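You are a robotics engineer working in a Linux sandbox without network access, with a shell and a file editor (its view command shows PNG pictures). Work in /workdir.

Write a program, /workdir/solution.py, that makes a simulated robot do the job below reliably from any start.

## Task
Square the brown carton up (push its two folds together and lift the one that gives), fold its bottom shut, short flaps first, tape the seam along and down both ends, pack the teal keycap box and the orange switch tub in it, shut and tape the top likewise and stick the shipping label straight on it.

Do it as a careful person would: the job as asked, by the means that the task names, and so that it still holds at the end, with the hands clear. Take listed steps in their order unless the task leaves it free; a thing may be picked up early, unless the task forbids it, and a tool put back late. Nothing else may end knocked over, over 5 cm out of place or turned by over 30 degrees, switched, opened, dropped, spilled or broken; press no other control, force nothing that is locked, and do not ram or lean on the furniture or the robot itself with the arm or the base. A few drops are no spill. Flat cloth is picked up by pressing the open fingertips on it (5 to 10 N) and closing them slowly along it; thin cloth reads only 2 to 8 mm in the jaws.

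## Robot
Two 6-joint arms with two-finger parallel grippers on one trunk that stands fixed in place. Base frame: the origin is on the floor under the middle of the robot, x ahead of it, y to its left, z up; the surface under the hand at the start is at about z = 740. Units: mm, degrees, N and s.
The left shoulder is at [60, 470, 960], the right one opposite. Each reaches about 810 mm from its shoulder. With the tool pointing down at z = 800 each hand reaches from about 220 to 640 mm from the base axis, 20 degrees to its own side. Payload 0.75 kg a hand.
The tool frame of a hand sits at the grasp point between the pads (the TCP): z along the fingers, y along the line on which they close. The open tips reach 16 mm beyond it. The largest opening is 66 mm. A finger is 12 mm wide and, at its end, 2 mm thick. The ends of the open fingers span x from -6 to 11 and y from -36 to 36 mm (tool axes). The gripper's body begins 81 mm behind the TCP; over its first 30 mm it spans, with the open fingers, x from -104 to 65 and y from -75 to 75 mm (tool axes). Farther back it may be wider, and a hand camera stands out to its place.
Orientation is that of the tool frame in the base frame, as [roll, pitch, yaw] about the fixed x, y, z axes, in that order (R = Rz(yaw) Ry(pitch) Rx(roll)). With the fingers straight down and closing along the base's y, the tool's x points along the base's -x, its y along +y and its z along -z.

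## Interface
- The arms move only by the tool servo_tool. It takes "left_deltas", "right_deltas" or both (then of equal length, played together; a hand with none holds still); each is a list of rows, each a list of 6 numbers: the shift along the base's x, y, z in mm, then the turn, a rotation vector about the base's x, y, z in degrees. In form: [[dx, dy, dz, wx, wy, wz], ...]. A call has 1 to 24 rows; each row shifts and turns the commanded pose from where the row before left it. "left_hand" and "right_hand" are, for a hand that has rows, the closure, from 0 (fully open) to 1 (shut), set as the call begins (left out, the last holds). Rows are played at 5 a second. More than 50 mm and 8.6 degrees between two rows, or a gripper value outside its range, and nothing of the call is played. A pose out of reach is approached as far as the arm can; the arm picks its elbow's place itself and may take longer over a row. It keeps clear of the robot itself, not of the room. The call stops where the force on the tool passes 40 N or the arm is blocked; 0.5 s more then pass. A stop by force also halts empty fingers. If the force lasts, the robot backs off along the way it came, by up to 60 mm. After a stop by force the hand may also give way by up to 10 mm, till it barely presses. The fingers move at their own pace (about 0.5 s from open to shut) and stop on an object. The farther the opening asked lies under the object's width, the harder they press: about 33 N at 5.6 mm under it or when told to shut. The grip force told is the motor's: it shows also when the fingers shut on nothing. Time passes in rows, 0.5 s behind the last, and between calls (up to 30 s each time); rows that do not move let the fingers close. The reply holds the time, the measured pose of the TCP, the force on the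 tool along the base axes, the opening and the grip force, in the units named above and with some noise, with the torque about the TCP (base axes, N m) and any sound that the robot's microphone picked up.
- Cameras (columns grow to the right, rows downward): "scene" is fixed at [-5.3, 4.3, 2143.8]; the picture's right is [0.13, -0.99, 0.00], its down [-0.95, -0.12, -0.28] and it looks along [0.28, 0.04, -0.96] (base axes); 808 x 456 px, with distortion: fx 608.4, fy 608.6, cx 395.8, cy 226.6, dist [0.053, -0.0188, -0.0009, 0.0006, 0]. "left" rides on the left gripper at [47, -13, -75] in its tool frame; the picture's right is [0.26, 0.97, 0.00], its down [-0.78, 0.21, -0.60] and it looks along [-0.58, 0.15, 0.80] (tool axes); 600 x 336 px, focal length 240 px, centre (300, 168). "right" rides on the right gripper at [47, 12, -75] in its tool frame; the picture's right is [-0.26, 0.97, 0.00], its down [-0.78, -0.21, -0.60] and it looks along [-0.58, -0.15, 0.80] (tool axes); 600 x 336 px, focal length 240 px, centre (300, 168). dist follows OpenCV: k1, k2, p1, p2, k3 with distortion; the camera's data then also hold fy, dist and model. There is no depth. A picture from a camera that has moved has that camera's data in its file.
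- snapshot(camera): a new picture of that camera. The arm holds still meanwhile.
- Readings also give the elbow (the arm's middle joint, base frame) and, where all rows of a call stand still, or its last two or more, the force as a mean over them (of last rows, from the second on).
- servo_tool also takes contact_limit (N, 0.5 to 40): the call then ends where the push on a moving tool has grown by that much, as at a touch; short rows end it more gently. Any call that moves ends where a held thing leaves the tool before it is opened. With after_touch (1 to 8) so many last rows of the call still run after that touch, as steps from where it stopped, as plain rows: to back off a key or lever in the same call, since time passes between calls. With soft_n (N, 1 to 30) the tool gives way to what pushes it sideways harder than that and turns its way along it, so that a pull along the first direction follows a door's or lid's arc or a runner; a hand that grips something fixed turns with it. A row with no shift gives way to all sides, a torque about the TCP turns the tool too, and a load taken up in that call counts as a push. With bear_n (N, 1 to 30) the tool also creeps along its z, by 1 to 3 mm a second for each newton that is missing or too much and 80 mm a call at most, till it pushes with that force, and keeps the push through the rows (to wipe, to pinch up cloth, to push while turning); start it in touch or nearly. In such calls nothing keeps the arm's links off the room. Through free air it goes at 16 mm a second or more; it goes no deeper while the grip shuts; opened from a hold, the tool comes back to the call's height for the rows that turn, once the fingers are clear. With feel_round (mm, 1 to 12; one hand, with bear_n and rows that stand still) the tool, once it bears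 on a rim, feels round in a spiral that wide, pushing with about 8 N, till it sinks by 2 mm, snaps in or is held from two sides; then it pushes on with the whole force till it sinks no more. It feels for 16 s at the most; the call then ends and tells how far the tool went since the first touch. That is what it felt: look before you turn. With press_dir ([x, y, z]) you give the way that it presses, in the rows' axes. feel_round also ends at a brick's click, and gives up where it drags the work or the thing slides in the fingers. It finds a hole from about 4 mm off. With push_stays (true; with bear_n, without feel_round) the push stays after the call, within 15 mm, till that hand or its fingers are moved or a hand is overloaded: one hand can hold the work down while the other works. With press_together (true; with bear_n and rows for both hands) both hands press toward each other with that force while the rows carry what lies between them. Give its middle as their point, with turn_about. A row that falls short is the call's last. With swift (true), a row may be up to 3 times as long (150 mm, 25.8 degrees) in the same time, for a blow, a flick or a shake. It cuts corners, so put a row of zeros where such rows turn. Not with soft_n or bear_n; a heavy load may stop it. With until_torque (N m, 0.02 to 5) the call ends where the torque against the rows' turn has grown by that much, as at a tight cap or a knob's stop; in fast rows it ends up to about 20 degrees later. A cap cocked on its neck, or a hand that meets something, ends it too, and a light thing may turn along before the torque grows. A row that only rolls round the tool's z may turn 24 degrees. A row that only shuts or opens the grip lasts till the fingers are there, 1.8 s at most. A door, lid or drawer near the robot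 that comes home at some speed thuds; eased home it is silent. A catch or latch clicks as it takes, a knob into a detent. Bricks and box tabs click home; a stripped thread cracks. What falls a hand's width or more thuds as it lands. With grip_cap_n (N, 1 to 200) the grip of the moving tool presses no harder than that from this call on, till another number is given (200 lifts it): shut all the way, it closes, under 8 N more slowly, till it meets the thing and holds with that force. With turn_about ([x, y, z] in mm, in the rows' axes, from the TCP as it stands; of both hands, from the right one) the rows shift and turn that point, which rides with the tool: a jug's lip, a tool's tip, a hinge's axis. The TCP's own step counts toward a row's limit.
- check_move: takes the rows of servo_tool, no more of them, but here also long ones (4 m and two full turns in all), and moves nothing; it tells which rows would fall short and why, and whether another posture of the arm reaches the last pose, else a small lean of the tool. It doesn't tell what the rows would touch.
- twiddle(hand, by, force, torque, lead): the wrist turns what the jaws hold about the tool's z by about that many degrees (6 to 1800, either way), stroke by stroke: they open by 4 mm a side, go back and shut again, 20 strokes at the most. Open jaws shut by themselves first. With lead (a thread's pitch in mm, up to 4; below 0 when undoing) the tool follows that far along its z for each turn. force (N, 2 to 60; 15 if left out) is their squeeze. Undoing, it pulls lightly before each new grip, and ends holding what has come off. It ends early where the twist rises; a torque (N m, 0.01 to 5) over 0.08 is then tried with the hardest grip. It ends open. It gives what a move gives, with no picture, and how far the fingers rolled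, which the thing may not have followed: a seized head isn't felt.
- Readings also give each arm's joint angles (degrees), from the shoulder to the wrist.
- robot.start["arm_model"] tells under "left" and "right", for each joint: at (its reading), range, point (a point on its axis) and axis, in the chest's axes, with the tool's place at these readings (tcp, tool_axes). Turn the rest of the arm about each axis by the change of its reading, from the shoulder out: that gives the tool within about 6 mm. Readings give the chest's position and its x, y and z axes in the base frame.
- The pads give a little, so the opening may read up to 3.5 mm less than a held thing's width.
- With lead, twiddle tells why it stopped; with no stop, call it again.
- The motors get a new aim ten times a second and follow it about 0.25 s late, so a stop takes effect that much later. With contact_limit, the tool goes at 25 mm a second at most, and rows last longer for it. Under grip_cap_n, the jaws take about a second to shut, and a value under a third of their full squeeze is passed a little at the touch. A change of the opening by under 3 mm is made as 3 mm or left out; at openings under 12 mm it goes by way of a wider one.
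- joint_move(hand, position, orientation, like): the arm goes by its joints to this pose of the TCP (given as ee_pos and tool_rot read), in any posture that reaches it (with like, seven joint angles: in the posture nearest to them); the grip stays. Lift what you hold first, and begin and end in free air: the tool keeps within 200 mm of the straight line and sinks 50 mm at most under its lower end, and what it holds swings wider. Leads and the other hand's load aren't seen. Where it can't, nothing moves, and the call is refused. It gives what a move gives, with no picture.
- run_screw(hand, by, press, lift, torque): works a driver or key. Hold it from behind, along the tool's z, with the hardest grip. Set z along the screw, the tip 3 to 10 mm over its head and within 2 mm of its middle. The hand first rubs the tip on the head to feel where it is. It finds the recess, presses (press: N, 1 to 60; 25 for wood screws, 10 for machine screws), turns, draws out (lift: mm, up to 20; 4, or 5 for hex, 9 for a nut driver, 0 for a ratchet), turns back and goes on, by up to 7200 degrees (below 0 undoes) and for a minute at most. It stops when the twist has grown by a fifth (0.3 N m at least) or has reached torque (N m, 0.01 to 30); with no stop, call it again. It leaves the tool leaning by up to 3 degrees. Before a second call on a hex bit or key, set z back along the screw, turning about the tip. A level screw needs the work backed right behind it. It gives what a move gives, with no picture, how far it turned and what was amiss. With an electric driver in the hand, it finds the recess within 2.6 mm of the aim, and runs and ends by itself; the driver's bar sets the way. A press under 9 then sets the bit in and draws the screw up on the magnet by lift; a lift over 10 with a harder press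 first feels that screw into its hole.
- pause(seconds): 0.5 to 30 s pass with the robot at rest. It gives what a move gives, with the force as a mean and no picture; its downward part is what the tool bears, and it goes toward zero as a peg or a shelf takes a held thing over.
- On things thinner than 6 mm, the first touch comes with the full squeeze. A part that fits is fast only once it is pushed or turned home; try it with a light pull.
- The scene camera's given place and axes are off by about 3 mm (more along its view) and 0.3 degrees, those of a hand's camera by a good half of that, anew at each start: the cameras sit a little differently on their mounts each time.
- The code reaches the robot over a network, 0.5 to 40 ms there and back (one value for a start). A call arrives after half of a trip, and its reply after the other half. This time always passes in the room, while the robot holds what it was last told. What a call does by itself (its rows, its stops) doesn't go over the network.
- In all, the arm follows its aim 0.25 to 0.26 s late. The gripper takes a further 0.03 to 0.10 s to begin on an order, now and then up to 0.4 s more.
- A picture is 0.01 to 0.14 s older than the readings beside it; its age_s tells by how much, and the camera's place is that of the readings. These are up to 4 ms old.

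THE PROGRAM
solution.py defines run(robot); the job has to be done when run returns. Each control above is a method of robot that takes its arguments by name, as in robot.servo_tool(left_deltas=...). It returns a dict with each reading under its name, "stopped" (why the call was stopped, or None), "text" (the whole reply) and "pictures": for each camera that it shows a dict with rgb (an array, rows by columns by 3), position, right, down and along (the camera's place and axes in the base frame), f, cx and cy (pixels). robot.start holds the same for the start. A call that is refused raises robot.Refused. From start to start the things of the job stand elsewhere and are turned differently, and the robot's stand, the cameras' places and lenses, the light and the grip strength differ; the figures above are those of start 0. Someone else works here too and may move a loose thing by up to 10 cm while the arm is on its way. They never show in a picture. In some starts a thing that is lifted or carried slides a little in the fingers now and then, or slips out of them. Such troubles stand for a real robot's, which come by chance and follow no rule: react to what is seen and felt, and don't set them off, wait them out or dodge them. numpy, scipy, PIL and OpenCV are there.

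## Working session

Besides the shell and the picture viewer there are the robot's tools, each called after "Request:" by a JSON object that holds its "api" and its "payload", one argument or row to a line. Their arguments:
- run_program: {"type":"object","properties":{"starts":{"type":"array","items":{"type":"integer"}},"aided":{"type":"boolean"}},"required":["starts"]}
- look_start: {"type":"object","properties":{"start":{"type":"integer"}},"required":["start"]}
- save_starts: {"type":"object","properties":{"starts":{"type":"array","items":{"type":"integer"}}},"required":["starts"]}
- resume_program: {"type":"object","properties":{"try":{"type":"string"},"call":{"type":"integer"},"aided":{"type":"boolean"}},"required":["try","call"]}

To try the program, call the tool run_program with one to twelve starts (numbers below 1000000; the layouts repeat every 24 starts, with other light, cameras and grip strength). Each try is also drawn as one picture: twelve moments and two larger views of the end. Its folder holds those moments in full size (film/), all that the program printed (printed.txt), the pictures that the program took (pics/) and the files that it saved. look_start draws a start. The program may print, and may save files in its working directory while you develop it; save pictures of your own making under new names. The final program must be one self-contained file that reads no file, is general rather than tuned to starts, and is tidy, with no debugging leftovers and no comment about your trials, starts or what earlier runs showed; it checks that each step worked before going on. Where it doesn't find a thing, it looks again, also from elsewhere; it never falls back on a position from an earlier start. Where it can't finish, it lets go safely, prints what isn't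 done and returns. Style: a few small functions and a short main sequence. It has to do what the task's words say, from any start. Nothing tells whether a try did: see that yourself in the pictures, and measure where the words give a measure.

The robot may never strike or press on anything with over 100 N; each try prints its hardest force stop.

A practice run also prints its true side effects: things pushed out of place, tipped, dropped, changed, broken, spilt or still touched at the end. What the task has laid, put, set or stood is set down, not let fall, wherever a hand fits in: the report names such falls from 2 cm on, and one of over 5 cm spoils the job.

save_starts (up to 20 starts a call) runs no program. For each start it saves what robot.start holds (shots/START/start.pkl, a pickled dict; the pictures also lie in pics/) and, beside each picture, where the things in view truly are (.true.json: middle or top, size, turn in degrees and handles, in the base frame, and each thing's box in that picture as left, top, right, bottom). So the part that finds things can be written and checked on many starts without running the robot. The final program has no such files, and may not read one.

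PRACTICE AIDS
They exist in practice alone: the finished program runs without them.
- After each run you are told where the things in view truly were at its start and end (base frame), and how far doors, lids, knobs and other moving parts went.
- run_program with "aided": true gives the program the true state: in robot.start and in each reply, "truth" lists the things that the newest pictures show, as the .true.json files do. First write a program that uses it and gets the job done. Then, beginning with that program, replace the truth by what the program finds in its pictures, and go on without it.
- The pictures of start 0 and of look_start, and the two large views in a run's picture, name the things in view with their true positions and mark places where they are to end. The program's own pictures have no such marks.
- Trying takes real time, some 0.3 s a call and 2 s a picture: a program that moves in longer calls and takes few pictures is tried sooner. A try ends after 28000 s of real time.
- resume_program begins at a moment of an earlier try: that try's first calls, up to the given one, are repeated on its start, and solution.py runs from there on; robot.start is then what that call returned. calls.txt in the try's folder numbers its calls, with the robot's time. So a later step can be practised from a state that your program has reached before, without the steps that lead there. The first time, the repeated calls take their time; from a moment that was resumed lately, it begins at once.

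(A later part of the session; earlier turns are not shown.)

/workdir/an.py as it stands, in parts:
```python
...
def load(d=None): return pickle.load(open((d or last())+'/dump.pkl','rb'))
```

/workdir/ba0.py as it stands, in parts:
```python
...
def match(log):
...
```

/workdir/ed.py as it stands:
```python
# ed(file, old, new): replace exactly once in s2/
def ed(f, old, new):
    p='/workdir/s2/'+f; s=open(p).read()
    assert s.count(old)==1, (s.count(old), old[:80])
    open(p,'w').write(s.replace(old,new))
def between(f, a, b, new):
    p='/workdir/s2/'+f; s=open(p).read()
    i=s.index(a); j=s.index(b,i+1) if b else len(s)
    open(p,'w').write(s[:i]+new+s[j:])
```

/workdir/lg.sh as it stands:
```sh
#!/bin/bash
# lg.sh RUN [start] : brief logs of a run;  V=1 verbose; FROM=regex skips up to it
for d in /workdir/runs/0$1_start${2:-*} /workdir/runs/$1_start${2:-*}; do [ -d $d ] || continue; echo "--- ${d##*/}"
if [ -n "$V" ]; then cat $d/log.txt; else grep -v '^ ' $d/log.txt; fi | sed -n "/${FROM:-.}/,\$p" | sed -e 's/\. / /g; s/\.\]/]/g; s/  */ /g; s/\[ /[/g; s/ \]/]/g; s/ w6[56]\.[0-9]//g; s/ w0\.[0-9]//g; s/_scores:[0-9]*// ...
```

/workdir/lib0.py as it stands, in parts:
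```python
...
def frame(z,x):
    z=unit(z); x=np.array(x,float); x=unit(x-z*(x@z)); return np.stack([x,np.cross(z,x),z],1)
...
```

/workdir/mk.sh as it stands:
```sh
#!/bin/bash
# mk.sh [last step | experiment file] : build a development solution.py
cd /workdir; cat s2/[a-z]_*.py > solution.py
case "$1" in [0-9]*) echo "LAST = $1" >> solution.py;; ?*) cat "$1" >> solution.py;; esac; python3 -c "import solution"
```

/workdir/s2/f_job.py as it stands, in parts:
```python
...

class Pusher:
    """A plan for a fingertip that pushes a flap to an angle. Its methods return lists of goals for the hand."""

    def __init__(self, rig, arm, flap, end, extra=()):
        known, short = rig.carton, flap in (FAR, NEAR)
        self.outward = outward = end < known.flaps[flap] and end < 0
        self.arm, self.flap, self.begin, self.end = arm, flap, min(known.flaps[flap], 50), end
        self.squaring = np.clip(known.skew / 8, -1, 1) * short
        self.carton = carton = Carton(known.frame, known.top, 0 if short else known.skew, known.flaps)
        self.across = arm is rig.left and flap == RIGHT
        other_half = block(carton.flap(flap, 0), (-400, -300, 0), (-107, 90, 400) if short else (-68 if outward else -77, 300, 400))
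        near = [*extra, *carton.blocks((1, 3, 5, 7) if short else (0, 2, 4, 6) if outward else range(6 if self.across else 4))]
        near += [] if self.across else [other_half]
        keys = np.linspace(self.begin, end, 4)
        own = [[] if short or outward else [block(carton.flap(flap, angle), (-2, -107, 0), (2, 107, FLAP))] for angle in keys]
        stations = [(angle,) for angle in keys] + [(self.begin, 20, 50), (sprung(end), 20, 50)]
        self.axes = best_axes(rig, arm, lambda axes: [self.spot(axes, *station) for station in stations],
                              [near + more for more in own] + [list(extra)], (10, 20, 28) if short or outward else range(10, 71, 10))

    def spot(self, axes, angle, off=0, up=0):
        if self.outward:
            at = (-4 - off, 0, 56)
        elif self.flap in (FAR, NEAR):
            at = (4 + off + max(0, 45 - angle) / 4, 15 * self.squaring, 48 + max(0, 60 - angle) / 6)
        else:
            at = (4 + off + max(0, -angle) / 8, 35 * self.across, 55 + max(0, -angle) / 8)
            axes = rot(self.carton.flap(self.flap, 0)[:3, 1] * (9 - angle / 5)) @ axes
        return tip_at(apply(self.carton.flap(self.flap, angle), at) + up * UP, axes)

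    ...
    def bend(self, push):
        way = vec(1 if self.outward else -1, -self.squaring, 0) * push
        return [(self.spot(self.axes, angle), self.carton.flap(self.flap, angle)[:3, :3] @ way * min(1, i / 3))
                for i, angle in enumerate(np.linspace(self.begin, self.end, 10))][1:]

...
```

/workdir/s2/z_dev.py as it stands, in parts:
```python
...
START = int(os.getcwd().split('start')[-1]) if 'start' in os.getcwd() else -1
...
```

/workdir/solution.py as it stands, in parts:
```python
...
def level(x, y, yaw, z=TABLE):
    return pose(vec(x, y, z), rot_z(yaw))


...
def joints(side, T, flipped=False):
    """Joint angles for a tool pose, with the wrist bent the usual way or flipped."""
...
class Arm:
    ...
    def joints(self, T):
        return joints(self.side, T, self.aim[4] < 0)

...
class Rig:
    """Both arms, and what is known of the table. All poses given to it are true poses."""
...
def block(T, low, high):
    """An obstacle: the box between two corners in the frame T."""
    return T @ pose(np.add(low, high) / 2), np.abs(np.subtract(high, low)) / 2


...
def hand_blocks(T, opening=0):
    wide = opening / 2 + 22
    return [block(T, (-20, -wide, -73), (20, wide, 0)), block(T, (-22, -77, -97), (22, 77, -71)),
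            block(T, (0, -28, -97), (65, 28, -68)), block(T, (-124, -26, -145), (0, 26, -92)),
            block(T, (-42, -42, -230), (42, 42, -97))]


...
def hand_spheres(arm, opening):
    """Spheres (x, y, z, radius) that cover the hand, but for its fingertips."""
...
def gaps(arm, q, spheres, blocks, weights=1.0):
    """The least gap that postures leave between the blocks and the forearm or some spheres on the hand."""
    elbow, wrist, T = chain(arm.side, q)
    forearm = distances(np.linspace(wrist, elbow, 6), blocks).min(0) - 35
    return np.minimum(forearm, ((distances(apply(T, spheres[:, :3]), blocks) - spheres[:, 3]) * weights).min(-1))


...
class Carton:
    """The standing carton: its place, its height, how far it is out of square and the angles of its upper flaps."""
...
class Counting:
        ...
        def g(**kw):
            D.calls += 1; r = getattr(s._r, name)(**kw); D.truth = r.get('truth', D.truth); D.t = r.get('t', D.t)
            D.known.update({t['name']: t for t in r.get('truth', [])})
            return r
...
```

Request:
{"api": "run_program", "payload": {
  "starts": [0,2,3,4,5,6],
  "aided": true
}}

```text
start 0: the program ran to its end; ended at 1001 s after 563 calls; force stops 2, the hardest at 42 N; side effects: none; picture: runs/075_start0/film.png
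truly, at the start (base frame, mm): teal keycap box middle [318.0, -242.0, 756.0], turned 125.0 degrees; brown carton inside top [330.0, 211.0, 818.0], turned -69.0 degrees; orange switch tub middle [425.0, -81.0, 771.0], turned -147.0 degrees; shipping label middle [541.0, -128.0, 815.0], turned -92.0 degrees; brown carton left wall middle [357.0, 254.0, 748.0], turned to 2.0 degrees (shut 90.0, open 0.0); brown carton back bottom flap middle [342.0, 56.0, 751.0], turned to 0.0 degrees (shut 90.0, open 0.0); brown carton left bottom flap middle [282.0, 225.0, 748.0], turned to 0.0 degrees (shut 90.0, open 0.0); brown carton left top flap middle [431.0, 282.0, 748.0], turned to 0.0 degrees (shut 90.0, open 0.0); brown carton front bottom flap middle [289.0, 196.0, 742.0], turned to 0.0 degrees (shut 90.0, open 0.0); brown carton front top flap middle [446.0, 255.0, 742.0], turned to 0.0 degrees (shut 90.0, open 0.0); brown carton back wall middle [420.0, 85.0, 751.0], turned to 178.0 degrees (shut 90.0, open 0.0); brown carton back top flap middle [499.0, 115.0, 751.0], turned to 0.0 degrees (shut 90.0, open 0.0); label feeder middle [574.0, -129.0, 777.0], turned -92.0 degrees; blue tape gun middle [443.0, 502.0, 769.0], turned 17.0 degrees; carton leaflet middle [741.0, 226.0, 873.0], turned -94.0 degrees
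truly, at the end (base frame, mm): brown carton middle [346.0, -77.0, 778.0], turned 61.0 degrees; teal keycap box middle [421.0, -103.0, 804.0], turned 66.0 degrees; brown carton inside top [421.0, -118.0, 790.0], turned 61.0 degrees; orange switch tub middle [374.0, -89.0, 784.0], turned -120.0 degrees; shipping label middle [541.0, -128.0, 815.0], turned -92.0 degrees; brown carton back top flap middle [420.0, -115.0, 939.0], turned to -10.9 degrees (shut 90.0, open 0.0); brown carton left top flap middle [340.0, -153.0, 867.0], turned to 69.6 degrees (shut 90.0, open 0.0); brown carton left wall middle [351.0, -200.0, 823.0], turned to 89.2 degrees (shut 90.0, open 0.0); brown carton front top flap middle [300.0, -51.0, 842.0], turned to -9.6 degrees (shut 90.0, open 0.0); brown carton back wall middle [457.0, -135.0, 867.0], turned to 90.8 degrees (shut 90.0, open 0.0); brown carton right top flap middle [408.0, -28.0, 868.0], turned to 68.9 degrees (shut 90.0, open 0.0); brown carton left bottom flap middle [390.0, -178.0, 788.0], turned to 89.7 degrees (shut 90.0, open 0.0); brown carton back bottom flap middle [453.0, -133.0, 808.0], turned to 89.9 degrees (shut 90.0, open 0.0); brown carton front bottom flap middle [397.0, -104.0, 763.0], turned to 89.9 degrees (shut 90.0, open 0.0); brown carton right wall middle [453.0, -12.0, 823.0], turned to 89.2 degrees (shut 90.0, open 0.0)
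truly, parts that move: brown carton left wall turns from 90 (shut) to 0 (open) degrees: 2 at the start, 2 to 92.7 on the way, 89.2 at the end; brown carton back bottom flap turns from 90 (shut) to 0 (open) degrees: 0 at the start, -1.5 to 90.3 on the way, 89.9 at the end; brown carton left bottom flap turns from 90 (shut) to 0 (open) degrees: 0 at the start, 0 to 131.9 on the way, 89.7 at the end; brown carton left top flap turns from 90 (shut) to 0 (open) degrees: 0 at the start, 0 to 130.2 on the way, 69.6 at the end; brown carton front bottom flap turns from 90 (shut) to 0 (open) degrees: 0 at the start, -5.6 to 90.3 on the way, 89.9 at the end; brown carton front top flap turns from 90 (shut) to 0 (open) degrees: 0 at the start, -78.3 to 5.7 on the way, -9.6 at the end; brown carton back wall turns from 90 (shut) to 0 (open) degrees: 178 at the start, 87.3 to 178 on the way, 90.8 at the end; brown carton back top flap turns from 90 (shut) to 0 (open) degrees: 0 at the start, -79.9 to 13.6 on the way, -10.9 at the end
the keycap box is not in the fingers: trying again
a move fell short (stopped in row 4 (left hand): the force on the tool passed its limit at 42 N): trying again
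a move fell short (stopped in row 4 (right hand): the force on the tool passed its limit at 40 N): trying again
the carton is not to be seen as it should be: trying again

start 2: the program ran to its end; ended at 1163 s after 694 calls; force stops 3, the hardest at 43 N; side effects: none; picture: runs/075_start2/film.png
truly, at the start (base frame, mm): teal keycap box middle [480.0, 35.0, 756.0], turned -98.0 degrees; brown carton inside top [590.0, 319.0, 818.0], turned -174.0 degrees; orange switch tub middle [355.0, 76.0, 771.0], turned 87.0 degrees; shipping label middle [604.0, -105.0, 815.0], turned -90.0 degrees; brown carton back bottom flap middle [436.0, 347.0, 751.0], turned to 0.0 degrees (shut 90.0, open 0.0); blue tape gun middle [480.0, 489.0, 769.0], turned 10.0 degrees; brown carton back top flap middle [454.0, 180.0, 751.0], turned to 0.0 degrees (shut 90.0, open 0.0); brown carton back wall middle [445.0, 264.0, 751.0], turned to 178.0 degrees (shut 90.0, open 0.0); label feeder middle [637.0, -105.0, 777.0], turned -90.0 degrees; brown carton front bottom flap middle [585.0, 363.0, 742.0], turned to 0.0 degrees (shut 90.0, open 0.0); brown carton left bottom flap middle [615.0, 363.0, 748.0], turned to 0.0 degrees (shut 90.0, open 0.0); brown carton left wall middle [624.0, 283.0, 748.0], turned to 2.0 degrees (shut 90.0, open 0.0); brown carton front top flap middle [603.0, 197.0, 742.0], turned to 0.0 degrees (shut 90.0, open 0.0); brown carton left top flap middle [633.0, 204.0, 748.0], turned to 0.0 degrees (shut 90.0, open 0.0)
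truly, at the end (base frame, mm): brown carton middle [429.0, -62.0, 788.0], turned -15.0 degrees; teal keycap box middle [391.0, -183.0, 763.0], turned -16.0 degrees; orange switch tub middle [414.0, -136.0, 775.0], turned 84.0 degrees; shipping label middle [604.0, -105.0, 815.0], turned -90.0 degrees; brown carton front top flap middle [430.0, -60.0, 872.0], turned to -4.2 degrees (shut 90.0, open 0.0); brown carton back top flap middle [388.0, -211.0, 871.0], turned to -0.9 degrees (shut 90.0, open 0.0); brown carton left top flap middle [340.0, -118.0, 842.0], turned to 70.2 degrees (shut 90.0, open 0.0); brown carton right top flap middle [477.0, -155.0, 842.0], turned to 70.1 degrees (shut 90.0, open 0.0); sticker roll middle [416.0, -500.0, 752.0], turned 90.0 degrees; brown carton left wall middle [306.0, -108.0, 788.0], turned to 89.8 degrees (shut 90.0, open 0.0); brown carton right wall middle [512.0, -165.0, 788.0], turned to 89.8 degrees (shut 90.0, open 0.0); brown carton back wall middle [388.0, -211.0, 787.0], turned to 90.2 degrees (shut 90.0, open 0.0)
truly, parts that move: brown carton back bottom flap turns from 90 (shut) to 0 (open) degrees: 0 at the start, -2 to 90.3 on the way, 90 at the end; brown carton back top flap turns from 90 (shut) to 0 (open) degrees: 0 at the start, -81.9 to 15.2 on the way, -0.9 at the end; brown carton back wall turns from 90 (shut) to 0 (open) degrees: 178 at the start, 88.2 to 178 on the way, 90.2 at the end; brown carton front bottom flap turns from 90 (shut) to 0 (open) degrees: 0 at the start, -3.7 to 90.3 on the way, 89.8 at the end; brown carton left bottom flap turns from 90 (shut) to 0 (open) degrees: 0 at the start, 0 to 130.7 on the way, 89.7 at the end; brown carton left wall turns from 90 (shut) to 0 (open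) degrees: 2 at the start, 2 to 91.8 on the way, 89.8 at the end; brown carton front top flap turns from 90 (shut) to 0 (open) degrees: 0 at the start, -78.5 to 8.7 on the way, -4.2 at the end; brown carton left top flap turns from 90 (shut) to 0 (open) degrees: 0 at the start, 0 to 130.2 on the way, 70.2 at the end
a move fell short (stopped in row 3 (left hand): the force on the tool passed its limit at 43 N): trying again
a move fell short (stopped in row 2 (left hand): the force on the tool passed its limit at 40 N): trying again
a move fell short (stopped in row 4 (left hand): the force on the tool passed its limit at 40 N): trying again

start 3: the program ran to its end; ended at 1009 s after 627 calls; force stops 3, the hardest at 40 N; side effects: parcel front top is still touched; picture: runs/075_start3/film.png
truly, at the start (base frame, mm): teal keycap box middle [319.0, -69.0, 756.0], turned -81.0 degrees; brown carton inside top [390.0, 281.0, 818.0], turned -114.0 degrees; orange switch tub middle [424.0, -154.0, 771.0], turned -77.0 degrees; shipping label middle [599.0, 20.0, 815.0], turned -110.0 degrees; brown carton left bottom flap middle [366.0, 325.0, 748.0], turned to 0.0 degrees (shut 90.0, open 0.0); brown carton left wall middle [439.0, 292.0, 748.0], turned to 2.0 degrees (shut 90.0, open 0.0); brown carton front bottom flap middle [350.0, 299.0, 742.0], turned to 0.0 degrees (shut 90.0, open 0.0); brown carton left top flap middle [512.0, 260.0, 748.0], turned to 0.0 degrees (shut 90.0, open 0.0); blue tape gun middle [448.0, 527.0, 769.0], turned 15.0 degrees; brown carton front top flap middle [503.0, 231.0, 742.0], turned to 0.0 degrees (shut 90.0, open 0.0); brown carton right wall middle [353.0, 100.0, 744.0], turned to 2.0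 degrees (shut 90.0, open 0.0); brown carton back bottom flap middle [289.0, 162.0, 751.0], turned to 0.0 degrees (shut 90.0, open 0.0); brown carton back wall middle [366.0, 128.0, 751.0], turned to 178.0 degrees (shut 90.0, open 0.0); brown carton back top flap middle [442.0, 94.0, 751.0], turned to 0.0 degrees (shut 90.0, open 0.0); label feeder middle [630.0, 9.0, 777.0], turned -110.0 degrees
truly, at the end (base frame, mm): brown carton middle [297.0, 194.0, 1048.0], turned 163.0 degrees; shipping label middle [599.0, 20.0, 815.0], turned -110.0 degrees; brown carton front top flap middle [305.0, 267.0, 1088.0], turned to -4.3 degrees (shut 90.0, open 0.0); brown carton left top flap middle [398.0, 252.0, 1029.0], turned to 70.0 degrees (shut 90.0, open 0.0); brown carton left wall middle [425.0, 194.0, 1015.0], turned to 89.8 degrees (shut 90.0, open 0.0); brown carton front bottom flap middle [307.0, 168.0, 995.0], turned to 89.8 degrees (shut 90.0, open 0.0); brown carton right top flap middle [268.0, 291.0, 986.0], turned to 69.4 degrees (shut 90.0, open 0.0); brown carton back top flap middle [367.0, 327.0, 955.0], turned to -1.5 degrees (shut 90.0, open 0.0); brown carton back wall middle [357.0, 252.0, 918.0], turned to 90.2 degrees (shut 90.0, open 0.0); brown carton right wall middle [229.0, 252.0, 951.0], turned to 89.8 degrees (shut 90.0, open 0.0)
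truly, parts that move: brown carton left bottom flap turns from 90 (shut) to 0 (open) degrees: 0 at the start, 0 to 131.2 on the way, 89.7 at the end; brown carton left wall turns from 90 (shut) to 0 (open) degrees: 2 at the start, 2 to 91.8 on the way, 89.8 at the end; brown carton front bottom flap turns from 90 (shut) to 0 (open) degrees: 0 at the start, -3.6 to 90.3 on the way, 89.8 at the end; brown carton left top flap turns from 90 (shut) to 0 (open) degrees: 0 at the start, -0.2 to 130.3 on the way, 70 at the end; brown carton front top flap turns from 90 (shut) to 0 (open) degrees: 0 at the start, -76.9 to 8.5 on the way, -4.3 at the end; brown carton right wall turns from 90 (shut) to 0 (open) degrees: 2 at the start, 2 to 91.8 on the way, 89.8 at the end; brown carton back bottom flap turns from 90 (shut) to 0 (open) degrees: 0 at the start, -2.6 to 90.3 on the way, 89.7 at the end; brown carton back wall turns from 90 (shut) to 0 (open) degrees: 178 at the start, 88.2 to 178 on the way, 90.2 at the end
a move fell short (stopped in row 3 (left hand): the force on the tool passed its limit at 40 N): trying again
a move fell short (stopped in row 4 (left hand): the force on the tool passed its limit at 40 N): trying again
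a move fell short (stopped in row 4 (left hand): the force on the tool passed its limit at 40 N): trying again

start 4: the program ran to its end; ended at 414 s after 256 calls; force stops 1, the hardest at 42 N; side effects: none; picture: runs/075_start4/film.png
truly, at the start (base frame, mm): teal keycap box middle [411.0, -232.0, 756.0], turned -144.0 degrees; brown carton inside top [414.0, 258.0, 818.0], turned -54.0 degrees; orange switch tub middle [457.0, -50.0, 771.0], turned 177.0 degrees; shipping label middle [634.0, -122.0, 815.0], turned -101.0 degrees; brown carton left bottom flap middle [363.0, 259.0, 748.0], turned to 0.0 degrees (shut 90.0, open 0.0); brown carton left wall middle [428.0, 306.0, 748.0], turned to 2.0 degrees (shut 90.0, open 0.0); brown carton front bottom flap middle [378.0, 232.0, 742.0], turned to 0.0 degrees (shut 90.0, open 0.0); brown carton left top flap middle [493.0, 353.0, 748.0], turned to 0.0 degrees (shut 90.0, open 0.0); brown carton front top flap middle [513.0, 331.0, 742.0], turned to 0.0 degrees (shut 90.0, open 0.0); brown carton back bottom flap middle [466.0, 111.0, 751.0], turned to 0.0 degrees (shut 90.0, open 0.0); brown carton back wall middle [534.0, 160.0, 751.0], turned to 178.0 degrees (shut 90.0, open 0.0); brown carton back top flap middle [602.0, 209.0, 751.0], turned to 0.0 degrees (shut 90.0, open 0.0); blue tape gun middle [504.0, 537.0, 769.0], turned 11.0 degrees
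truly, at the end (base frame, mm): brown carton middle [455.0, 196.0, 861.0], turned -66.0 degrees; teal keycap box middle [419.0, -340.0, 756.0], turned 179.0 degrees; brown carton inside top [525.0, 227.0, 901.0], turned -66.0 degrees; orange switch tub middle [580.0, -340.0, 771.0], turned 132.0 degrees; shipping label middle [634.0, -122.0, 815.0], turned -101.0 degrees; brown carton right bottom flap middle [572.0, 82.0, 941.0], turned to 1.4 degrees (shut 90.0, open 0.0); brown carton front bottom flap middle [442.0, 190.0, 943.0], turned to -21.5 degrees (shut 90.0, open 0.0); brown carton left bottom flap middle [483.0, 259.0, 937.0], turned to 28.1 degrees (shut 90.0, open 0.0); brown carton back bottom flap middle [605.0, 162.0, 945.0], turned to -1.2 degrees (shut 90.0, open 0.0); brown carton right wall middle [572.0, 81.0, 861.0], turned to 52.3 degrees (shut 90.0, open 0.0); brown carton left wall middle [487.0, 277.0, 861.0], turned to 52.3 degrees (shut 90.0, open 0.0); brown carton back wall middle [604.0, 162.0, 861.0], turned to 127.7 degrees (shut 90.0, open 0.0); brown carton right top flap middle [572.0, 81.0, 782.0], turned to -1.0 degrees (shut 90.0, open 0.0); blue tape gun middle [504.0, 537.0, 769.0], turned 11.0 degrees; brown carton front top flap middle [455.0, 196.0, 778.0], turned to -0.4 degrees (shut 90.0, open 0.0); brown carton left top flap middle [487.0, 277.0, 782.0], turned to 0.3 degrees (shut 90.0, open 0.0)
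truly, parts that move: brown carton left bottom flap turns from 90 (shut) to 0 (open) degrees: 0 at the start, 0 to 59.9 on the way, 28.1 at the end; brown carton left wall turns from 90 (shut) to 0 (open) degrees: 2 at the start, 2 to 92.3 on the way, 52.3 at the end; brown carton front bottom flap turns from 90 (shut) to 0 (open) degrees: 0 at the start, -44.4 to 0.3 on the way, -21.5 at the end; brown carton left top flap turns from 90 (shut) to 0 (open) degrees: 0 at the start, 0 to 0.5 on the way, 0.3 at the end; brown carton front top flap turns from 90 (shut) to 0 (open) degrees: 0 at the start, -9.5 to 1.2 on the way, -0.4 at the end; brown carton back bottom flap turns from 90 (shut) to 0 (open) degrees: 0 at the start, -3.1 to 0.6 on the way, -1.2 at the end; brown carton back wall turns from 90 (shut) to 0 (open) degrees: 178 at the start, 87.7 to 178 on the way, 127.7 at the end; brown carton back top flap turns from 90 (shut) to 0 (open) degrees: 0 at the start, 0 to 9 on the way, 1.3 at the end
a move fell short (stopped in row 5 (left hand): the force on the tool passed its limit at 42 N): trying again
the right hand cannot get to where it is needed: trying again
the right hand cannot get to where it is needed: trying again

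start 5: the program ran to its end; ended at 656 s after 313 calls; force stops 0; side effects: none; picture: runs/075_start5/film.png
truly, at the start (base frame, mm): teal keycap box middle [340.0, -69.0, 756.0], turned 139.0 degrees; brown carton inside top [442.0, 386.0, 818.0], turned -120.0 degrees; orange switch tub middle [363.0, 65.0, 771.0], turned 155.0 degrees; shipping label middle [546.0, 20.0, 815.0], turned -103.0 degrees; brown carton left bottom flap middle [422.0, 433.0, 748.0], turned to 0.0 degrees (shut 90.0, open 0.0); brown carton front bottom flap middle [404.0, 409.0, 742.0], turned to 0.0 degrees (shut 90.0, open 0.0); brown carton right wall middle [385.0, 211.0, 744.0], turned to 2.0 degrees (shut 90.0, open 0.0); brown carton left wall middle [491.0, 392.0, 748.0], turned to 2.0 degrees (shut 90.0, open 0.0); brown carton right top flap middle [454.0, 171.0, 744.0], turned to -0.0 degrees (shut 90.0, open 0.0); brown carton right bottom flap middle [316.0, 252.0, 744.0], turned to -0.0 degrees (shut 90.0, open 0.0); brown carton back bottom flap middle [328.0, 280.0, 751.0], turned to 0.0 degrees (shut 90.0, open 0.0); blue tape gun middle [438.0, 599.0, 769.0], turned 14.0 degrees; brown carton back wall middle [400.0, 237.0, 751.0], turned to 178.0 degrees (shut 90.0, open 0.0); brown carton back top flap middle [472.0, 195.0, 751.0], turned to 0.0 degrees (shut 90.0, open 0.0); label feeder middle [578.0, 13.0, 777.0], turned -103.0 degrees; brown carton left top flap middle [560.0, 352.0, 748.0], turned to 0.0 degrees (shut 90.0, open 0.0)
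truly, at the end (base frame, mm): brown carton middle [301.0, 15.0, 852.0], turned -128.0 degrees; teal keycap box middle [312.0, -320.0, 756.0], turned 0.0 degrees; brown carton inside top [342.0, -16.0, 921.0], turned -128.0 degrees; orange switch tub middle [475.0, -342.0, 771.0], turned 109.0 degrees; shipping label middle [547.0, 20.0, 824.0], turned -103.0 degrees; brown carton back bottom flap middle [376.0, -52.0, 995.0], turned to -0.3 degrees (shut 90.0, open 0.0); brown carton right bottom flap middle [293.0, -72.0, 935.0], turned to 71.8 degrees (shut 90.0, open 0.0); brown carton right wall middle [288.0, -115.0, 886.0], turned to 87.2 degrees (shut 90.0, open 0.0); brown carton front bottom flap middle [272.0, 38.0, 927.0], turned to 0.0 degrees (shut 90.0, open 0.0); brown carton back wall middle [406.0, -75.0, 920.0], turned to 92.8 degrees (shut 90.0, open 0.0); brown carton left bottom flap middle [376.0, 43.0, 936.0], turned to 67.1 degrees (shut 90.0, open 0.0); brown carton right top flap middle [316.0, -136.0, 814.0], turned to -0.0 degrees (shut 90.0, open 0.0); brown carton back top flap middle [438.0, -100.0, 847.0], turned to -6.2 degrees (shut 90.0, open 0.0); brown carton left wall middle [419.0, 54.0, 886.0], turned to 87.2 degrees (shut 90.0, open 0.0)
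truly, parts that move: brown carton left bottom flap turns from 90 (shut) to 0 (open) degrees: 0 at the start, 0 to 123.4 on the way, 67.1 at the end; brown carton front bottom flap turns from 90 (shut) to 0 (open) degrees: 0 at the start, -3.9 to 8 on the way, 0 at the end; brown carton right wall turns from 90 (shut) to 0 (open) degrees: 2 at the start, 2 to 91.5 on the way, 87.2 at the end; brown carton left wall turns from 90 (shut) to 0 (open) degrees: 2 at the start, 2 to 91.5 on the way, 87.2 at the end; brown carton right top flap turns from 90 (shut) to 0 (open) degrees: -0 at the start, -0 to -0 on the way, -0 at the end; brown carton right bottom flap turns from 90 (shut) to 0 (open) degrees: -0 at the start, -0.1 to 125.9 on the way, 71.8 at the end; brown carton back bottom flap turns from 90 (shut) to 0 (open) degrees: 0 at the start, -2.6 to 12.2 on the way, -0.3 at the end; brown carton back wall turns from 90 (shut) to 0 (open) degrees: 178 at the start, 88.5 to 178 on the way, 92.8 at the end
the carton is not to be seen as it should be: trying again
the carton is not to be seen as it should be: trying again
the carton is not to be seen as it should be: trying again

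start 6: the program ran to its end; ended at 642 s after 367 calls; force stops 2, the hardest at 43 N; side effects: parcel front bottom is still touched; picture: runs/075_start6/film.png
truly, at the start (base frame, mm): teal keycap box middle [399.0, -127.0, 756.0], turned -76.0 degrees; brown carton inside top [302.0, 359.0, 818.0], turned -73.0 degrees; orange switch tub middle [393.0, 6.0, 771.0], turned -75.0 degrees; shipping label middle [556.0, 65.0, 815.0], turned -102.0 degrees; brown carton right bottom flap middle [317.0, 175.0, 744.0], turned to -0.0 degrees (shut 90.0, open 0.0); brown carton back bottom flap middle [304.0, 203.0, 751.0], turned to 0.0 degrees (shut 90.0, open 0.0); brown carton back wall middle [384.0, 228.0, 751.0], turned to 178.0 degrees (shut 90.0, open 0.0); brown carton left top flap middle [407.0, 423.0, 748.0], turned to 0.0 degrees (shut 90.0, open 0.0); brown carton front top flap middle [419.0, 396.0, 742.0], turned to 0.0 degrees (shut 90.0, open 0.0); brown carton left wall middle [330.0, 399.0, 748.0], turned to 2.0 degrees (shut 90.0, open 0.0); label feeder middle [589.0, 58.0, 777.0], turned -102.0 degrees; brown carton back top flap middle [464.0, 253.0, 751.0], turned to 0.0 degrees (shut 90.0, open 0.0); blue tape gun middle [419.0, 613.0, 769.0], turned 11.0 degrees; brown carton left bottom flap middle [254.0, 376.0, 748.0], turned to 0.0 degrees (shut 90.0, open 0.0); brown carton front bottom flap middle [259.0, 346.0, 742.0], turned to 0.0 degrees (shut 90.0, open 0.0); carton leaflet middle [757.0, 372.0, 873.0], turned -94.0 degrees
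truly, at the end (base frame, mm): brown carton middle [236.0, 248.0, 1102.0], turned 97.0 degrees; teal keycap box middle [320.0, -321.0, 756.0], turned -180.0 degrees; orange switch tub middle [481.0, -341.0, 771.0], turned -117.0 degrees; shipping label middle [556.0, 65.0, 815.0], turned -102.0 degrees; brown carton front bottom flap middle [182.0, 280.0, 1158.0], turned to 4.6 degrees (shut 90.0, open 0.0); brown carton left bottom flap middle [149.0, 180.0, 1143.0], turned to 71.5 degrees (shut 90.0, open 0.0); brown carton left wall middle [185.0, 129.0, 1126.0], turned to 89.5 degrees (shut 90.0, open 0.0); brown carton right bottom flap middle [134.0, 298.0, 1064.0], turned to 69.0 degrees (shut 90.0, open 0.0); brown carton back bottom flap middle [67.0, 221.0, 1090.0], turned to 6.3 degrees (shut 90.0, open 0.0); brown carton front top flap middle [290.0, 217.0, 1047.0], turned to -6.7 degrees (shut 90.0, open 0.0); brown carton left top flap middle [234.0, 98.0, 1071.0], turned to 1.3 degrees (shut 90.0, open 0.0); brown carton back wall middle [115.0, 186.0, 1030.0], turned to 90.5 degrees (shut 90.0, open 0.0); brown carton right wall middle [165.0, 305.0, 1006.0], turned to 89.5 degrees (shut 90.0, open 0.0); brown carton back top flap middle [169.0, 155.0, 975.0], turned to 5.9 degrees (shut 90.0, open 0.0); brown carton right top flap middle [214.0, 273.0, 952.0], turned to 1.4 degrees (shut 90.0, open 0.0)
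truly, parts that move: brown carton right bottom flap turns from 90 (shut) to 0 (open) degrees: -0 at the start, -0.1 to 126.8 on the way, 69 at the end; brown carton back bottom flap turns from 90 (shut) to 0 (open) degrees: 0 at the start, -2.4 to 24 on the way, 6.3 at the end; brown carton back wall turns from 90 (shut) to 0 (open) degrees: 178 at the start, 88.5 to 178 on the way, 90.5 at the end; brown carton left top flap turns from 90 (shut) to 0 (open) degrees: 0 at the start, 0 to 3.2 on the way, 1.3 at the end; brown carton front top flap turns from 90 (shut) to 0 (open) degrees: 0 at the start, -20.3 to 6.3 on the way, -6.7 at the end; brown carton left wall turns from 90 (shut) to 0 (open) degrees: 2 at the start, 2 to 91.5 on the way, 89.5 at the end; brown carton back top flap turns from 90 (shut) to 0 (open) degrees: 0 at the start, -22 to 19.2 on the way, 5.9 at the end; brown carton left bottom flap turns from 90 (shut) to 0 (open) degrees: 0 at the start, 0 to 131.5 on the way, 71.5 at the end
the right hand cannot get to where it is needed: trying again
a move fell short (stopped in row 3 (left hand): the force on the tool passed its limit at 43 N): trying again
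a move fell short (stopped in row 4 (left hand): the force on the tool passed its limit at 40 N): trying again
```

```bash
cd /workdir; ./lg.sh 75 | grep '^---\|TROUBLE\|CRASH\|MOVED\|^gun\|^seam\|^cut\|^feeder\|^lying\|^plan\|^route\|== park' | cut -c1-170
```

```text
--- 075_start0
MOVED teal keycap box ([318.0, -242.0, 756.0], 71) [294.0, -295.0, 756.0] #74 carry:1129 [array([-7, 690, 289], dtype=int32), array([-13, 17, 56], dtype=int32)]
TROUBLE set_aside the keycap box is not in the fingers #79 [('carry', 1133), ('check_grip', 1112)]
lying err [-1 -2 -3] 12.599999999999994
gun q0.42 [-2.3 4 -5.9 0.1 -4.3 -0.3] true [3.5 -0.1 -1] roller err [2.5 -3.2 2.4]
seam [0 0.3 0.2] 0.31 height -3
cut: snap
MOVED teal keycap box ([414.0, -23.0, 763.0], 486) [372.0, 32.0, 765.0] #487 crease_long_flaps:1485 [array([-56, 175, 171], dtype=int32), array([51, 0, 65], dtype=int32)]
MOVED brown carton back wall ([441.0, -65.0, 787.0], 486) [382.0, 5.0, 787.0] #487 crease_long_flaps:1485 [array([-83, 217, 147], dtype=int32), array([24, 41, 41], dtype=
TROUBLE fold_flaps a move fell short (stopped in row 4 (left hand): the force on the tool passed its limit at 42 N #493 [('fold_long_flaps', 1513), ('crease_long_flaps', 
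TROUBLE fold_flaps a move fell short (stopped in row 4 (right hand): the force on the tool passed its limit at 40 #523 [('fold_long_flaps', 1513), ('crease_long_flaps', 1
TROUBLE fold_flaps the carton is not to be seen as it should be #540 [('observe', 1004)]
TROUBLE fold_flaps the carton is not to be seen as it should be #556 [('observe', 1004)]
TROUBLE run the carton is not to be seen as it should be #560 [('run', 2075), ('observe', 1004)]
--- 075_start2
lying err [-0 0 -2] 9.700000000000003
gun q0.43 [3 5.3 -6.1 0.6 -0.1 -0.8] true [-0.2 2.5 -4.2] roller err [0.1 -2.8 1.3]
seam [0 -1.6 -0] 0.36 height 1
cut: snap
MOVED brown carton ([363.0, 75.0, 787.0], 482) [317.0, 132.0, 787.0] #483 crease_long_flaps:1485 [array([-75, 32, 150], dtype=int32), array([13, -150, 40], dtype=int32)]
MOVED teal keycap box ([409.0, -19.0, 763.0], 482) [374.0, 19.0, 763.0] #483 crease_long_flaps:1485 [array([-121, 126, 174], dtype=int32), array([-32, -56, 64], dtype=int
MOVED orange switch tub ([386.0, 39.0, 774.0], 482) [357.0, 68.0, 775.0] #483 crease_long_flaps:1485 [array([-98, 68, 163], dtype=int32), array([-9, -114, 53], dtype=int3
MOVED brown carton back wall ([441.0, -58.0, 787.0], 482) [390.0, -3.0, 787.0] #483 crease_long_flaps:1485 [array([-153, 165, 150], dtype=int32), array([-64, -17, 40], dt
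TROUBLE fold_flaps a move fell short (stopped in row 3 (left hand): the force on the tool passed its limit at 43 N #489 [('fold_long_flaps', 1513), ('crease_long_flaps', 
TROUBLE fold_flaps a move fell short (stopped in row 2 (left hand): the force on the tool passed its limit at 40 N #545 [('fold_long_flaps', 1513), ('crease_long_flaps', 
TROUBLE fold_flaps a move fell short (stopped in row 4 (left hand): the force on the tool passed its limit at 40 N #580 [('fold_long_flaps', 1513), ('crease_long_flaps', 
MOVED brown carton back wall ([471.0, -95.0, 787.0], 581) [483.0, -18.0, 786.0] #582 withdraw:1035 [array([-30, 215, 178], dtype=int32), array([88, -1, 73], dtype=int32)]
plan crease_long_flaps:1474 l -999
TROUBLE fold_flaps the left hand cannot get to where it is needed #687 [('fold_long_flaps', 1513), ('crease_long_flaps', 1474)]
TROUBLE run a move fell short (out of reach) #691 [('run', 2075), ('withdraw', 1035)]
--- 075_start3
lying err [-2 -0 -2] 10.400000000000006
gun q0.43 [-0.7 1.7 -5 -0.1 -0.6 0.4] true [0.3 -1.5 -1] roller err [-1 -3 3.1]
seam [0 0.5 -1.2] 0.36 height 0
cut: rip snap
MOVED brown carton ([361.0, 74.0, 787.0], 486) [315.0, 129.0, 787.0] #487 crease_long_flaps:1485 [array([-72, 36, 148], dtype=int32), array([19, -149, 39], dtype=int32)]
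MOVED teal keycap box ([413.0, -10.0, 763.0], 486) [382.0, 21.0, 763.0] #487 crease_long_flaps:1485 [array([-124, 120, 172], dtype=int32), array([-32, -65, 63], dtype=int
MOVED orange switch tub ([384.0, 41.0, 774.0], 486) [356.0, 65.0, 774.0] #487 crease_long_flaps:1485 [array([-95, 69, 161], dtype=int32), array([-3, -116, 52], dtype=int3
MOVED brown carton back wall ([437.0, -60.0, 787.0], 486) [389.0, -6.0, 787.0] #487 crease_long_flaps:1485 [array([-148, 170, 148], dtype=int32), array([-56, -15, 39], dt
TROUBLE fold_flaps a move fell short (stopped in row 3 (left hand): the force on the tool passed its limit at 40 N #493 [('fold_long_flaps', 1513), ('crease_long_flaps', 
TROUBLE fold_flaps a move fell short (stopped in row 4 (left hand): the force on the tool passed its limit at 40 N #551 [('fold_long_flaps', 1513), ('crease_long_flaps', 
TROUBLE fold_flaps a move fell short (stopped in row 4 (left hand): the force on the tool passed its limit at 40 N #609 [('fold_long_flaps', 1513), ('crease_long_flaps', 
plan push_flaps:1445 l -15
plan push_flaps:1445 r -999
TROUBLE fold_flaps the right hand cannot get to where it is needed #620 [('tuck_short_flaps', 1498), ('push_flaps', 1445)]
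TROUBLE run the right hand cannot get to where it is needed #624 [('tuck_short_flaps', 1498), ('push_flaps', 1445)]
--- 075_start4
lying err [-1 1 -2] 12.299999999999997
MOVED brown carton back wall ([504.0, 109.0, 861.0], 217) [534.0, 104.0, 861.0] #218 push_flaps:1449 [array([-41, 124, 98], dtype=int32), array([-88, -62, 106], dtype=int
TROUBLE fold_flaps a move fell short (stopped in row 5 (left hand): the force on the tool passed its limit at 42 N #220 [('tuck_short_flaps', 1498), ('push_flaps', 1449)]
MOVED brown carton ([424.0, 171.0, 861.0], 221) [455.0, 196.0, 861.0] #222 withdraw:1035 [array([60, 81, 157], dtype=int32), array([-5, -117, 147], dtype=int32)]
MOVED brown carton back wall ([560.0, 102.0, 861.0], 221) [604.0, 162.0, 861.0] #222 withdraw:1035 [array([-75, 150, 157], dtype=int32), array([-141, -48, 147], dtype=int
plan push_flaps:1445 r -999
TROUBLE fold_flaps the right hand cannot get to where it is needed #231 [('tuck_short_flaps', 1498), ('push_flaps', 1445)]
plan push_flaps:1445 r -999
TROUBLE fold_flaps the right hand cannot get to where it is needed #241 [('tuck_short_flaps', 1498), ('push_flaps', 1445)]
plan push_flaps:1445 r -999
TROUBLE fold_flaps the right hand cannot get to where it is needed #251 [('tuck_short_flaps', 1498), ('push_flaps', 1445)]
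TROUBLE run a move fell short (out of reach) #253 [('run', 2075), ('withdraw', 1035)]
--- 075_start5
lying err [-1 1 -2] 11.099999999999994
MOVED brown carton ([314.0, 89.0, 862.0], 237) [305.0, 118.0, 861.0] #238 crease_long_flaps:1485 [array([20, 78, 154], dtype=int32), array([144, -94, 80], dtype=int32)]
TROUBLE fold_flaps the carton is not to be seen as it should be #258 [('fold_long_flaps', 1514), ('observe', 1004)]
TROUBLE fold_flaps the carton is not to be seen as it should be #274 [('observe', 1004)]
TROUBLE fold_flaps the carton is not to be seen as it should be #290 [('observe', 1004)]
TROUBLE fold_flaps the carton is not to be seen as it should be #306 [('observe', 1004)]
TROUBLE run the carton is not to be seen as it should be #310 [('run', 2075), ('observe', 1004)]
--- 075_start6
lying err [-2 -0 -3] 9.599999999999994
plan crease_long_flaps:1474 r -999
TROUBLE fold_flaps the right hand cannot get to where it is needed #282 [('fold_long_flaps', 1513), ('crease_long_flaps', 1474)]
TROUBLE fold_flaps a move fell short (stopped in row 3 (left hand): the force on the tool passed its limit at 43 N #315 [('fold_long_flaps', 1513), ('crease_long_flaps', 
TROUBLE fold_flaps a move fell short (stopped in row 4 (left hand): the force on the tool passed its limit at 40 N #343 [('fold_long_flaps', 1513), ('crease_long_flaps', 
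TROUBLE fold_flaps the carton is not to be seen as it should be #360 [('observe', 1004)]
TROUBLE run the carton is not to be seen as it should be #364 [('run', 2075), ('observe', 1004)]
```

```bash
cd /workdir; sed -n 1485p runs/075_start2/solution.py; V=1 FROM='#47[0-9] obs' ./lg.sh 75 2 | grep -v 'PIC\|plan \|route\|MOVED' | sed 's/crease_long_flaps/clf/; s/ [a-z]*bf=[0-9]*//g; s/ .w=[0-9]*//g' | cut -c1-130 | sed -n 4,16p;  V=1 FROM='#23[0-9] obs' ./lg.sh 75 5 | grep -v 'PIC\|plan \|route\|MOVED' | sed 's/crease_long_flaps/clf/' | cut -c1-130 | sed -n 3,24p
```

```text
            rig.follow({arm: [at(arm, 90, back=110), at(arm, angles[arm], 18, 50)]}, step=15)
```

```bash
cd /workdir; f(){ V=1 ./lg.sh 75 $1 | awk -v a=$2 -v b=$3 '{n=0; if (match($0,/#[0-9]+/)) n=substr($0,RSTART+1,RLENGTH-1)+0; if (n>=a && n<=b) print}' | grep -v 'PIC\|plan \|route\|MOVED\|observe' | sed 's/crease_long_flaps/clf/' | cut -c1-140; }; f 2 466 484 | sed 's/ [a-z]*bf=[0-9]*//g'; f 5 226 245
```

```text
carton #469 P79 q0.33 [396 1 26 -3 75 -14 72 2] true [394 1 26 -2 71 -14 71 -0]
 #470 clf:1479 l[343 78 939] e[1 1 2] F[1 0 1] bw=92 ftf=-14 ltf=71 lw=87 rtf=70 rw=87
 #471 clf:1479 r[405 -138 943] e[-1 0 -2] F[0 0 1] bw=92 ftf=-14 ltf=71 lw=87 rtf=70 rw=87
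 #472 clf:1480 l[327 44 866] e[-1 2 0] F[-2 3 1] bw=92 ftf=-14 ltf=71 lw=87 rtf=70 rw=87
 #473 clf:1481 l[331 41 866] e[3 -1 0] F[-5 5 1] bw=92 ftf=-14 ltf=71 lw=87 rtf=70 rw=87
 #474 clf:1481 l[327 42 866] e[-1 0 0] F[6 -7 -1] bw=92 ftf=-14 ltf=71 lw=87 rtf=70 rw=87
 #475 clf:1481 l[327 42 866] e[-2 0 0] F[2 -3 -3] bw=92 ftf=-14 ltf=71 lw=87 rtf=70 rw=87
 #476 clf:1482 l[335 26 859] e[12 -2 20] F[-4 10 16] bw=92 ftf=-6 ltf=71 lw=87 rtf=70 rw=87
 #477 clf:1486 r[404 -136 893] e[-2 2 -2] F[0 0 2] bw=92 ftf=-5 ltf=71 lw=87 rtf=70 rw=87
 #478 clf:1487 r[404 -129 892] e[29 -57 58] F[-8 -16 5] w64.8 bw=92 ftf=-4 ltf=71 lw=87 rtf=70 rw=87
 #479 clf:1487 r[408 -125 892] e[34 -52 58] F[-6 -27 15] w63.9 bw=92 ltf=71 lw=87 rtf=70 rw=87
 #480 clf:1487 r[414 -116 877] e[40 -44 43] F[0 -23 12] w63.9 btf=5 bw=91 ltf=71 lw=88 rtf=70 rw=88
 #481 clf:1487 r[420 -114 861] e[45 -42 27] F[5 -22 14] w63.9 btf=6 bw=90 ltf=71 lw=89 rtf=71 rw=89
 #482 clf:1487 r[424 -113 843] e[49 -41 8] F[9 -18 18] w63.3 btf=6 bw=90 ltf=71 lw=89 rtf=71 rw=89
 #483 clf:1485 l[287 107 937] e[2 0 1] F[4 -4 -1] bw=90 ftf=-13 ltf=70 lw=89 rtf=70 rw=89
 #484 clf:1486 l[286 108 888] e[0 1 2] F[1 0 2] bw=90 ftf=-13 ltf=70 lw=89 rtf=70 rw=89
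carton #226 P42 q0.34 [357 23 36 4 71 -2 84 -1] true [356 22 36 2 67 -1 86 -1]
 #227 clf:1479 l[370 149 1013] e[0 0 -1] F[0 0 3] bw=92 lbf=67 lw=87 rbf=85 rw=87
 #228 clf:1479 r[472 -58 1015] e[-2 -4 -1] F[-8 -7 -3] bw=92 lbf=67 lw=87 rbf=85 rw=87
 #229 clf:1480 l[373 121 939] e[-2 1 -1] F[1 0 2] bw=92 lbf=67 lw=87 rbf=85 rw=87
 #230 clf:1481 l[375 119 940] e[0 0 0] F[-6 6 -1] bw=92 lbf=67 lw=87 rbf=85 rw=87
 #231 clf:1482 l[379 107 916] e[2 -1 4] F[-2 2 3] bw=92 lbf=78 lw=87 rbf=80 rw=87
 #232 clf:1486 r[472 -57 965] e[-2 -3 -1] F[1 1 4] bw=92 lbf=78 lw=87 rbf=80 rw=87
 #233 clf:1487 r[462 -40 964] e[32 -46 58] F[-8 -10 -1] bbf=3 bw=91 lbf=79 lw=88 rbf=71 rw=88
 #234 clf:1487 r[461 -31 962] e[32 -37 55] F[0 -9 3] bbf=10 bw=89 ftf=3 lbf=79 lw=90 rbf=71 rw=90
 #235 clf:1487 r[465 -29 950] e[35 -35 44] F[0 -14 7] w64.5 bbf=11 bw=89 fbf=3 ftf=4 lbf=79 lw=90 rbf=72 rw=90
 #236 clf:1487 r[467 -26 948] e[37 -32 42] F[4 -12 19] w64.8 bbf=11 bw=89 fbf=4 ftf=5 lbf=80 lw=90 rbf=72 rw=90
 #237 clf:1487 r[471 -21 948] e[41 -28 41] F[3 -14 31] bbf=11 bw=89 fbf=4 ftf=6 lbf=80 lw=90 rbf=72 rw=90
 #238 clf:1485 l[334 167 1016] e[2 -2 1] F[6 -4 2] bbf=9 btf=-21 bw=89 lbf=74 lw=90 rbf=71 rw=90
 #239 clf:1486 l[331 167 967] e[-1 -2 2] F[1 -1 2] bbf=9 btf=-21 bw=89 lbf=74 lw=90 rbf=71 rw=90
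 #240 clf:1487 l[347 149 967] e[-30 41 62] F[-4 5 -1] bbf=9 btf=-21 bw=89 lbf=74 lw=90 rbf=72 rw=90
 #241 clf:1487 l[359 131 959] e[-18 23 54] F[-4 5 0] bbf=9 btf=-21 bw=89 lbf=74 lw=90 rbf=72 rw=90
 #242 clf:1487 l[366 124 948] e[-11 16 43] F[-13 17 10] bbf=9 btf=-18 bw=89 fbf=8 lbf=74 lw=90 rbf=72 rw=90
 #243 clf:1487 l[371 118 930] e[-6 10 24] F[-13 19 14] bbf=9 btf=-8 bw=89 ftf=-9 lbf=74 lw=90 rbf=72 rw=90
 #244 clf:1487 l[376 111 921] e[0 3 15] F[-3 3 8] bbf=9 bw=89 ftf=-17 lbf=75 lw=90 rbf=72 rw=90
 #245 clf:1489 bbf=12 bw=89 ftf=-17 lbf=81 lw=90 rbf=72 rw=90
```

```bash
cd /workdir; cat > lc.sh <<'E'
#!/bin/bash
# lc.sh RUN START FROM TO : calls of a run
V=1 ./lg.sh $1 $2 | awk -v a=$3 -v b=$4 '{if (match($0,/#[0-9]+/)) n=substr($0,RSTART+1,RLENGTH-1)+0; if (n>=a && n<=b) print}' | grep -v 'PIC\|^ plan \|^ route\|MOVED\| observe:' | sed -E 's/ ([a-z]{1,4})[a-z_]*:([0-9]+)/ \1\2/' | cut -c1-${W:-150}
E
chmod +x lc.sh; ./lc.sh 75 4 211 221; ./lc.sh 75 4 211 221 >/dev/null; ./lc.sh 75 3 180 200 | grep 'push\|carton'
```

```text
carton #212 P40 q0.31 [444 145 73 11 29 -5 0 -2] true [443 145 72 10 28 -3 0 -1]
 #213 stag2055 bw=100 lbf=27 lw=79 rw=79
== stand_up call 213 t 330 cpu 45
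 #214 push1446 l[466 257 1028] e[1 1 0] F[-8 3 -3] bw=100 lbf=27 lw=79 rw=79
 #215 push1446 r[411 -9 1027] e[2 -6 3] F[2 2 3] bw=100 lbf=27 lw=79 rw=79
 #216 push1446 r[410 -3 1024] e[0 0 -1] F[0 0 1] bw=100 lbf=27 lw=79 rw=79
 #217 push1448 l[467 256 976] e[2 2 -1] F[1 0 2] r[410 -1 974] e[1 -1 0] F[0 1 3] bw=100 lbf=27 lw=79 rw=79
 #218 push1449 l[462 233 959] e[6 6 78] F[2 4 9] r[415 46 967] e[-14 -14 87] F[-8 -15 -2] bw=114 fbf=-12 lbf=32 lw=65 rbf=10 rw=65
 #219 push1449 l[471 230 945] e[14 3 65] F[5 8 25] r[431 70 946] e[2 10 66] F[-8 -24 8] btf=9 bw=124 fbf=-33 ftf=-9 lbf=48 lw=55 rw=55
 #220 push1449 l[477 231 943] e[20 3 62] F[-3 1 1] r[434 80 929] e[5 20 49] F[-1 -1 2] STOP stopped in row 5 (left hand): the force on the tool passed
TROUBLE fold_flaps a move fell short (stopped in row 5 (left hand): the force on the tool passed its limit at 42 N #220 [('tuck_short_flaps', 1498), (
 #221 with1035 l[484 252 1018] e[1 -3 10] F[0 0 -3] bbf=-3 bw=125 fbf=-44 ftf=-5 lbf=28 lw=54 rbf=8 rw=54
carton #194 P31 q0.28 [408 170 -107 11 33 -2 -3 -2] true [393 158 -107 29 nan -0 nan -1]
```

```bash
cd /workdir; python3 - <<'E'
from ed import *
ed('f_job.py','15 * self.squaring, 48','OFFSET * self.squaring, 48')
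ed('f_job.py','class Pusher:','OFFSET = 45\n\n\nclass Pusher:')
ed('f_job.py','(10, 20, 28) if short or outward','(10, 20, 28, 36) if short or outward')
E
./mk.sh; cat > t8.py <<'E'
import solution as S, numpy as np, pickle, glob
np.set_printoptions(suppress=True,precision=2,linewidth=200)
out=[]; S.plan_note=lambda a,s: out.append(round(s.max())); S.log=lambda *a:0
class R: start=pickle.load(open('/workdir/shots/0/start.pkl','rb'))
rig=S.Rig(R); rig.furniture=[S.block(np.eye(4),(190,-900,0),(1200,900,740)),S.block(np.eye(4),(-300,-900,0),(175,900,835))]
for off in (15,30,40,50):
  for end in (145,130,115):
    S.OFFSET=off; out.clear(); g=[]
    for st in ((363,146,83),(443,145,72),(405,133,88)):
        rig.carton=S.Carton(S.level(*st),170,10,(30,0,0,0))
        P=[S.Pusher(rig,rig.left,S.FAR,end),S.Pusher(rig,rig.right,S.NEAR,end)]
        T=[[x[0] for x in p.bend(0)] for p in P]
        g.append(min(round(S.gaps(rig.left,S.joints(1,a),S.hand_spheres(rig.left,0),S.hand_blocks(b))) for a,b in zip(*T)))
    print(off,end,out,g,[ (rig.carton.frame[:3,:3].T@p.axes)[:,2] for p in P])
E
python3 t8.py
```

```text
15 145 [14, 18, 16, 18, 17, 19] [101, 100, 100] [array([-0.57,  0.13, -0.81]), array([ 0.59,  0.02, -0.81])]
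15 130 [14, 18, 16, 18, 16, 19] [72, 100, 99] [array([-0.57,  0.13, -0.81]), array([ 0.59,  0.02, -0.81])]
15 115 [17, 19, 16, 18, 17, 18] [48, 100, 79] [array([-0.57,  0.13, -0.81]), array([ 0.46, -0.11, -0.88])]
30 145 [18, 18, 18, 18, 18, 18] [81, 81, 80] [array([-0.41,  0.22, -0.88]), array([ 0.57, -0.13, -0.81])]
30 130 [18, 19, 18, 19, 18, 19] [73, 81, 64] [array([-0.41,  0.22, -0.88]), array([ 0.41, -0.22, -0.88])]
30 115 [18, 19, 18, 19, 18, 19] [73, 94, 64] [array([-0.41,  0.22, -0.88]), array([ 0.41, -0.22, -0.88])]
40 145 [15, 18, 16, 18, 16, 19] [78, 89, 87] [array([-0.52,  0.28, -0.81]), array([ 0.52, -0.28, -0.81])]
40 130 [16, 19, 16, 19, 16, 19] [65, 85, 84] [array([-0.52,  0.28, -0.81]), array([ 0.52, -0.28, -0.81])]
40 115 [18, 19, 18, 19, 18, 19] [96, 88, 86] [array([-0.52,  0.28, -0.81]), array([ 0.52, -0.28, -0.81])]
50 145 [17, 18, 16, 18, 16, 19] [72, 77, 81] [array([-0.43,  0.4 , -0.81]), array([ 0.43, -0.4 , -0.81])]
50 130 [17, 19, 16, 19, 16, 19] [89, 82, 66] [array([-0.43,  0.4 , -0.81]), array([ 0.43, -0.4 , -0.81])]
50 115 [17, 19, 16, 19, 17, 19] [70, 86, 85] [array([-0.43,  0.4 , -0.81]), array([ 0.43, -0.4 , -0.81])]
```

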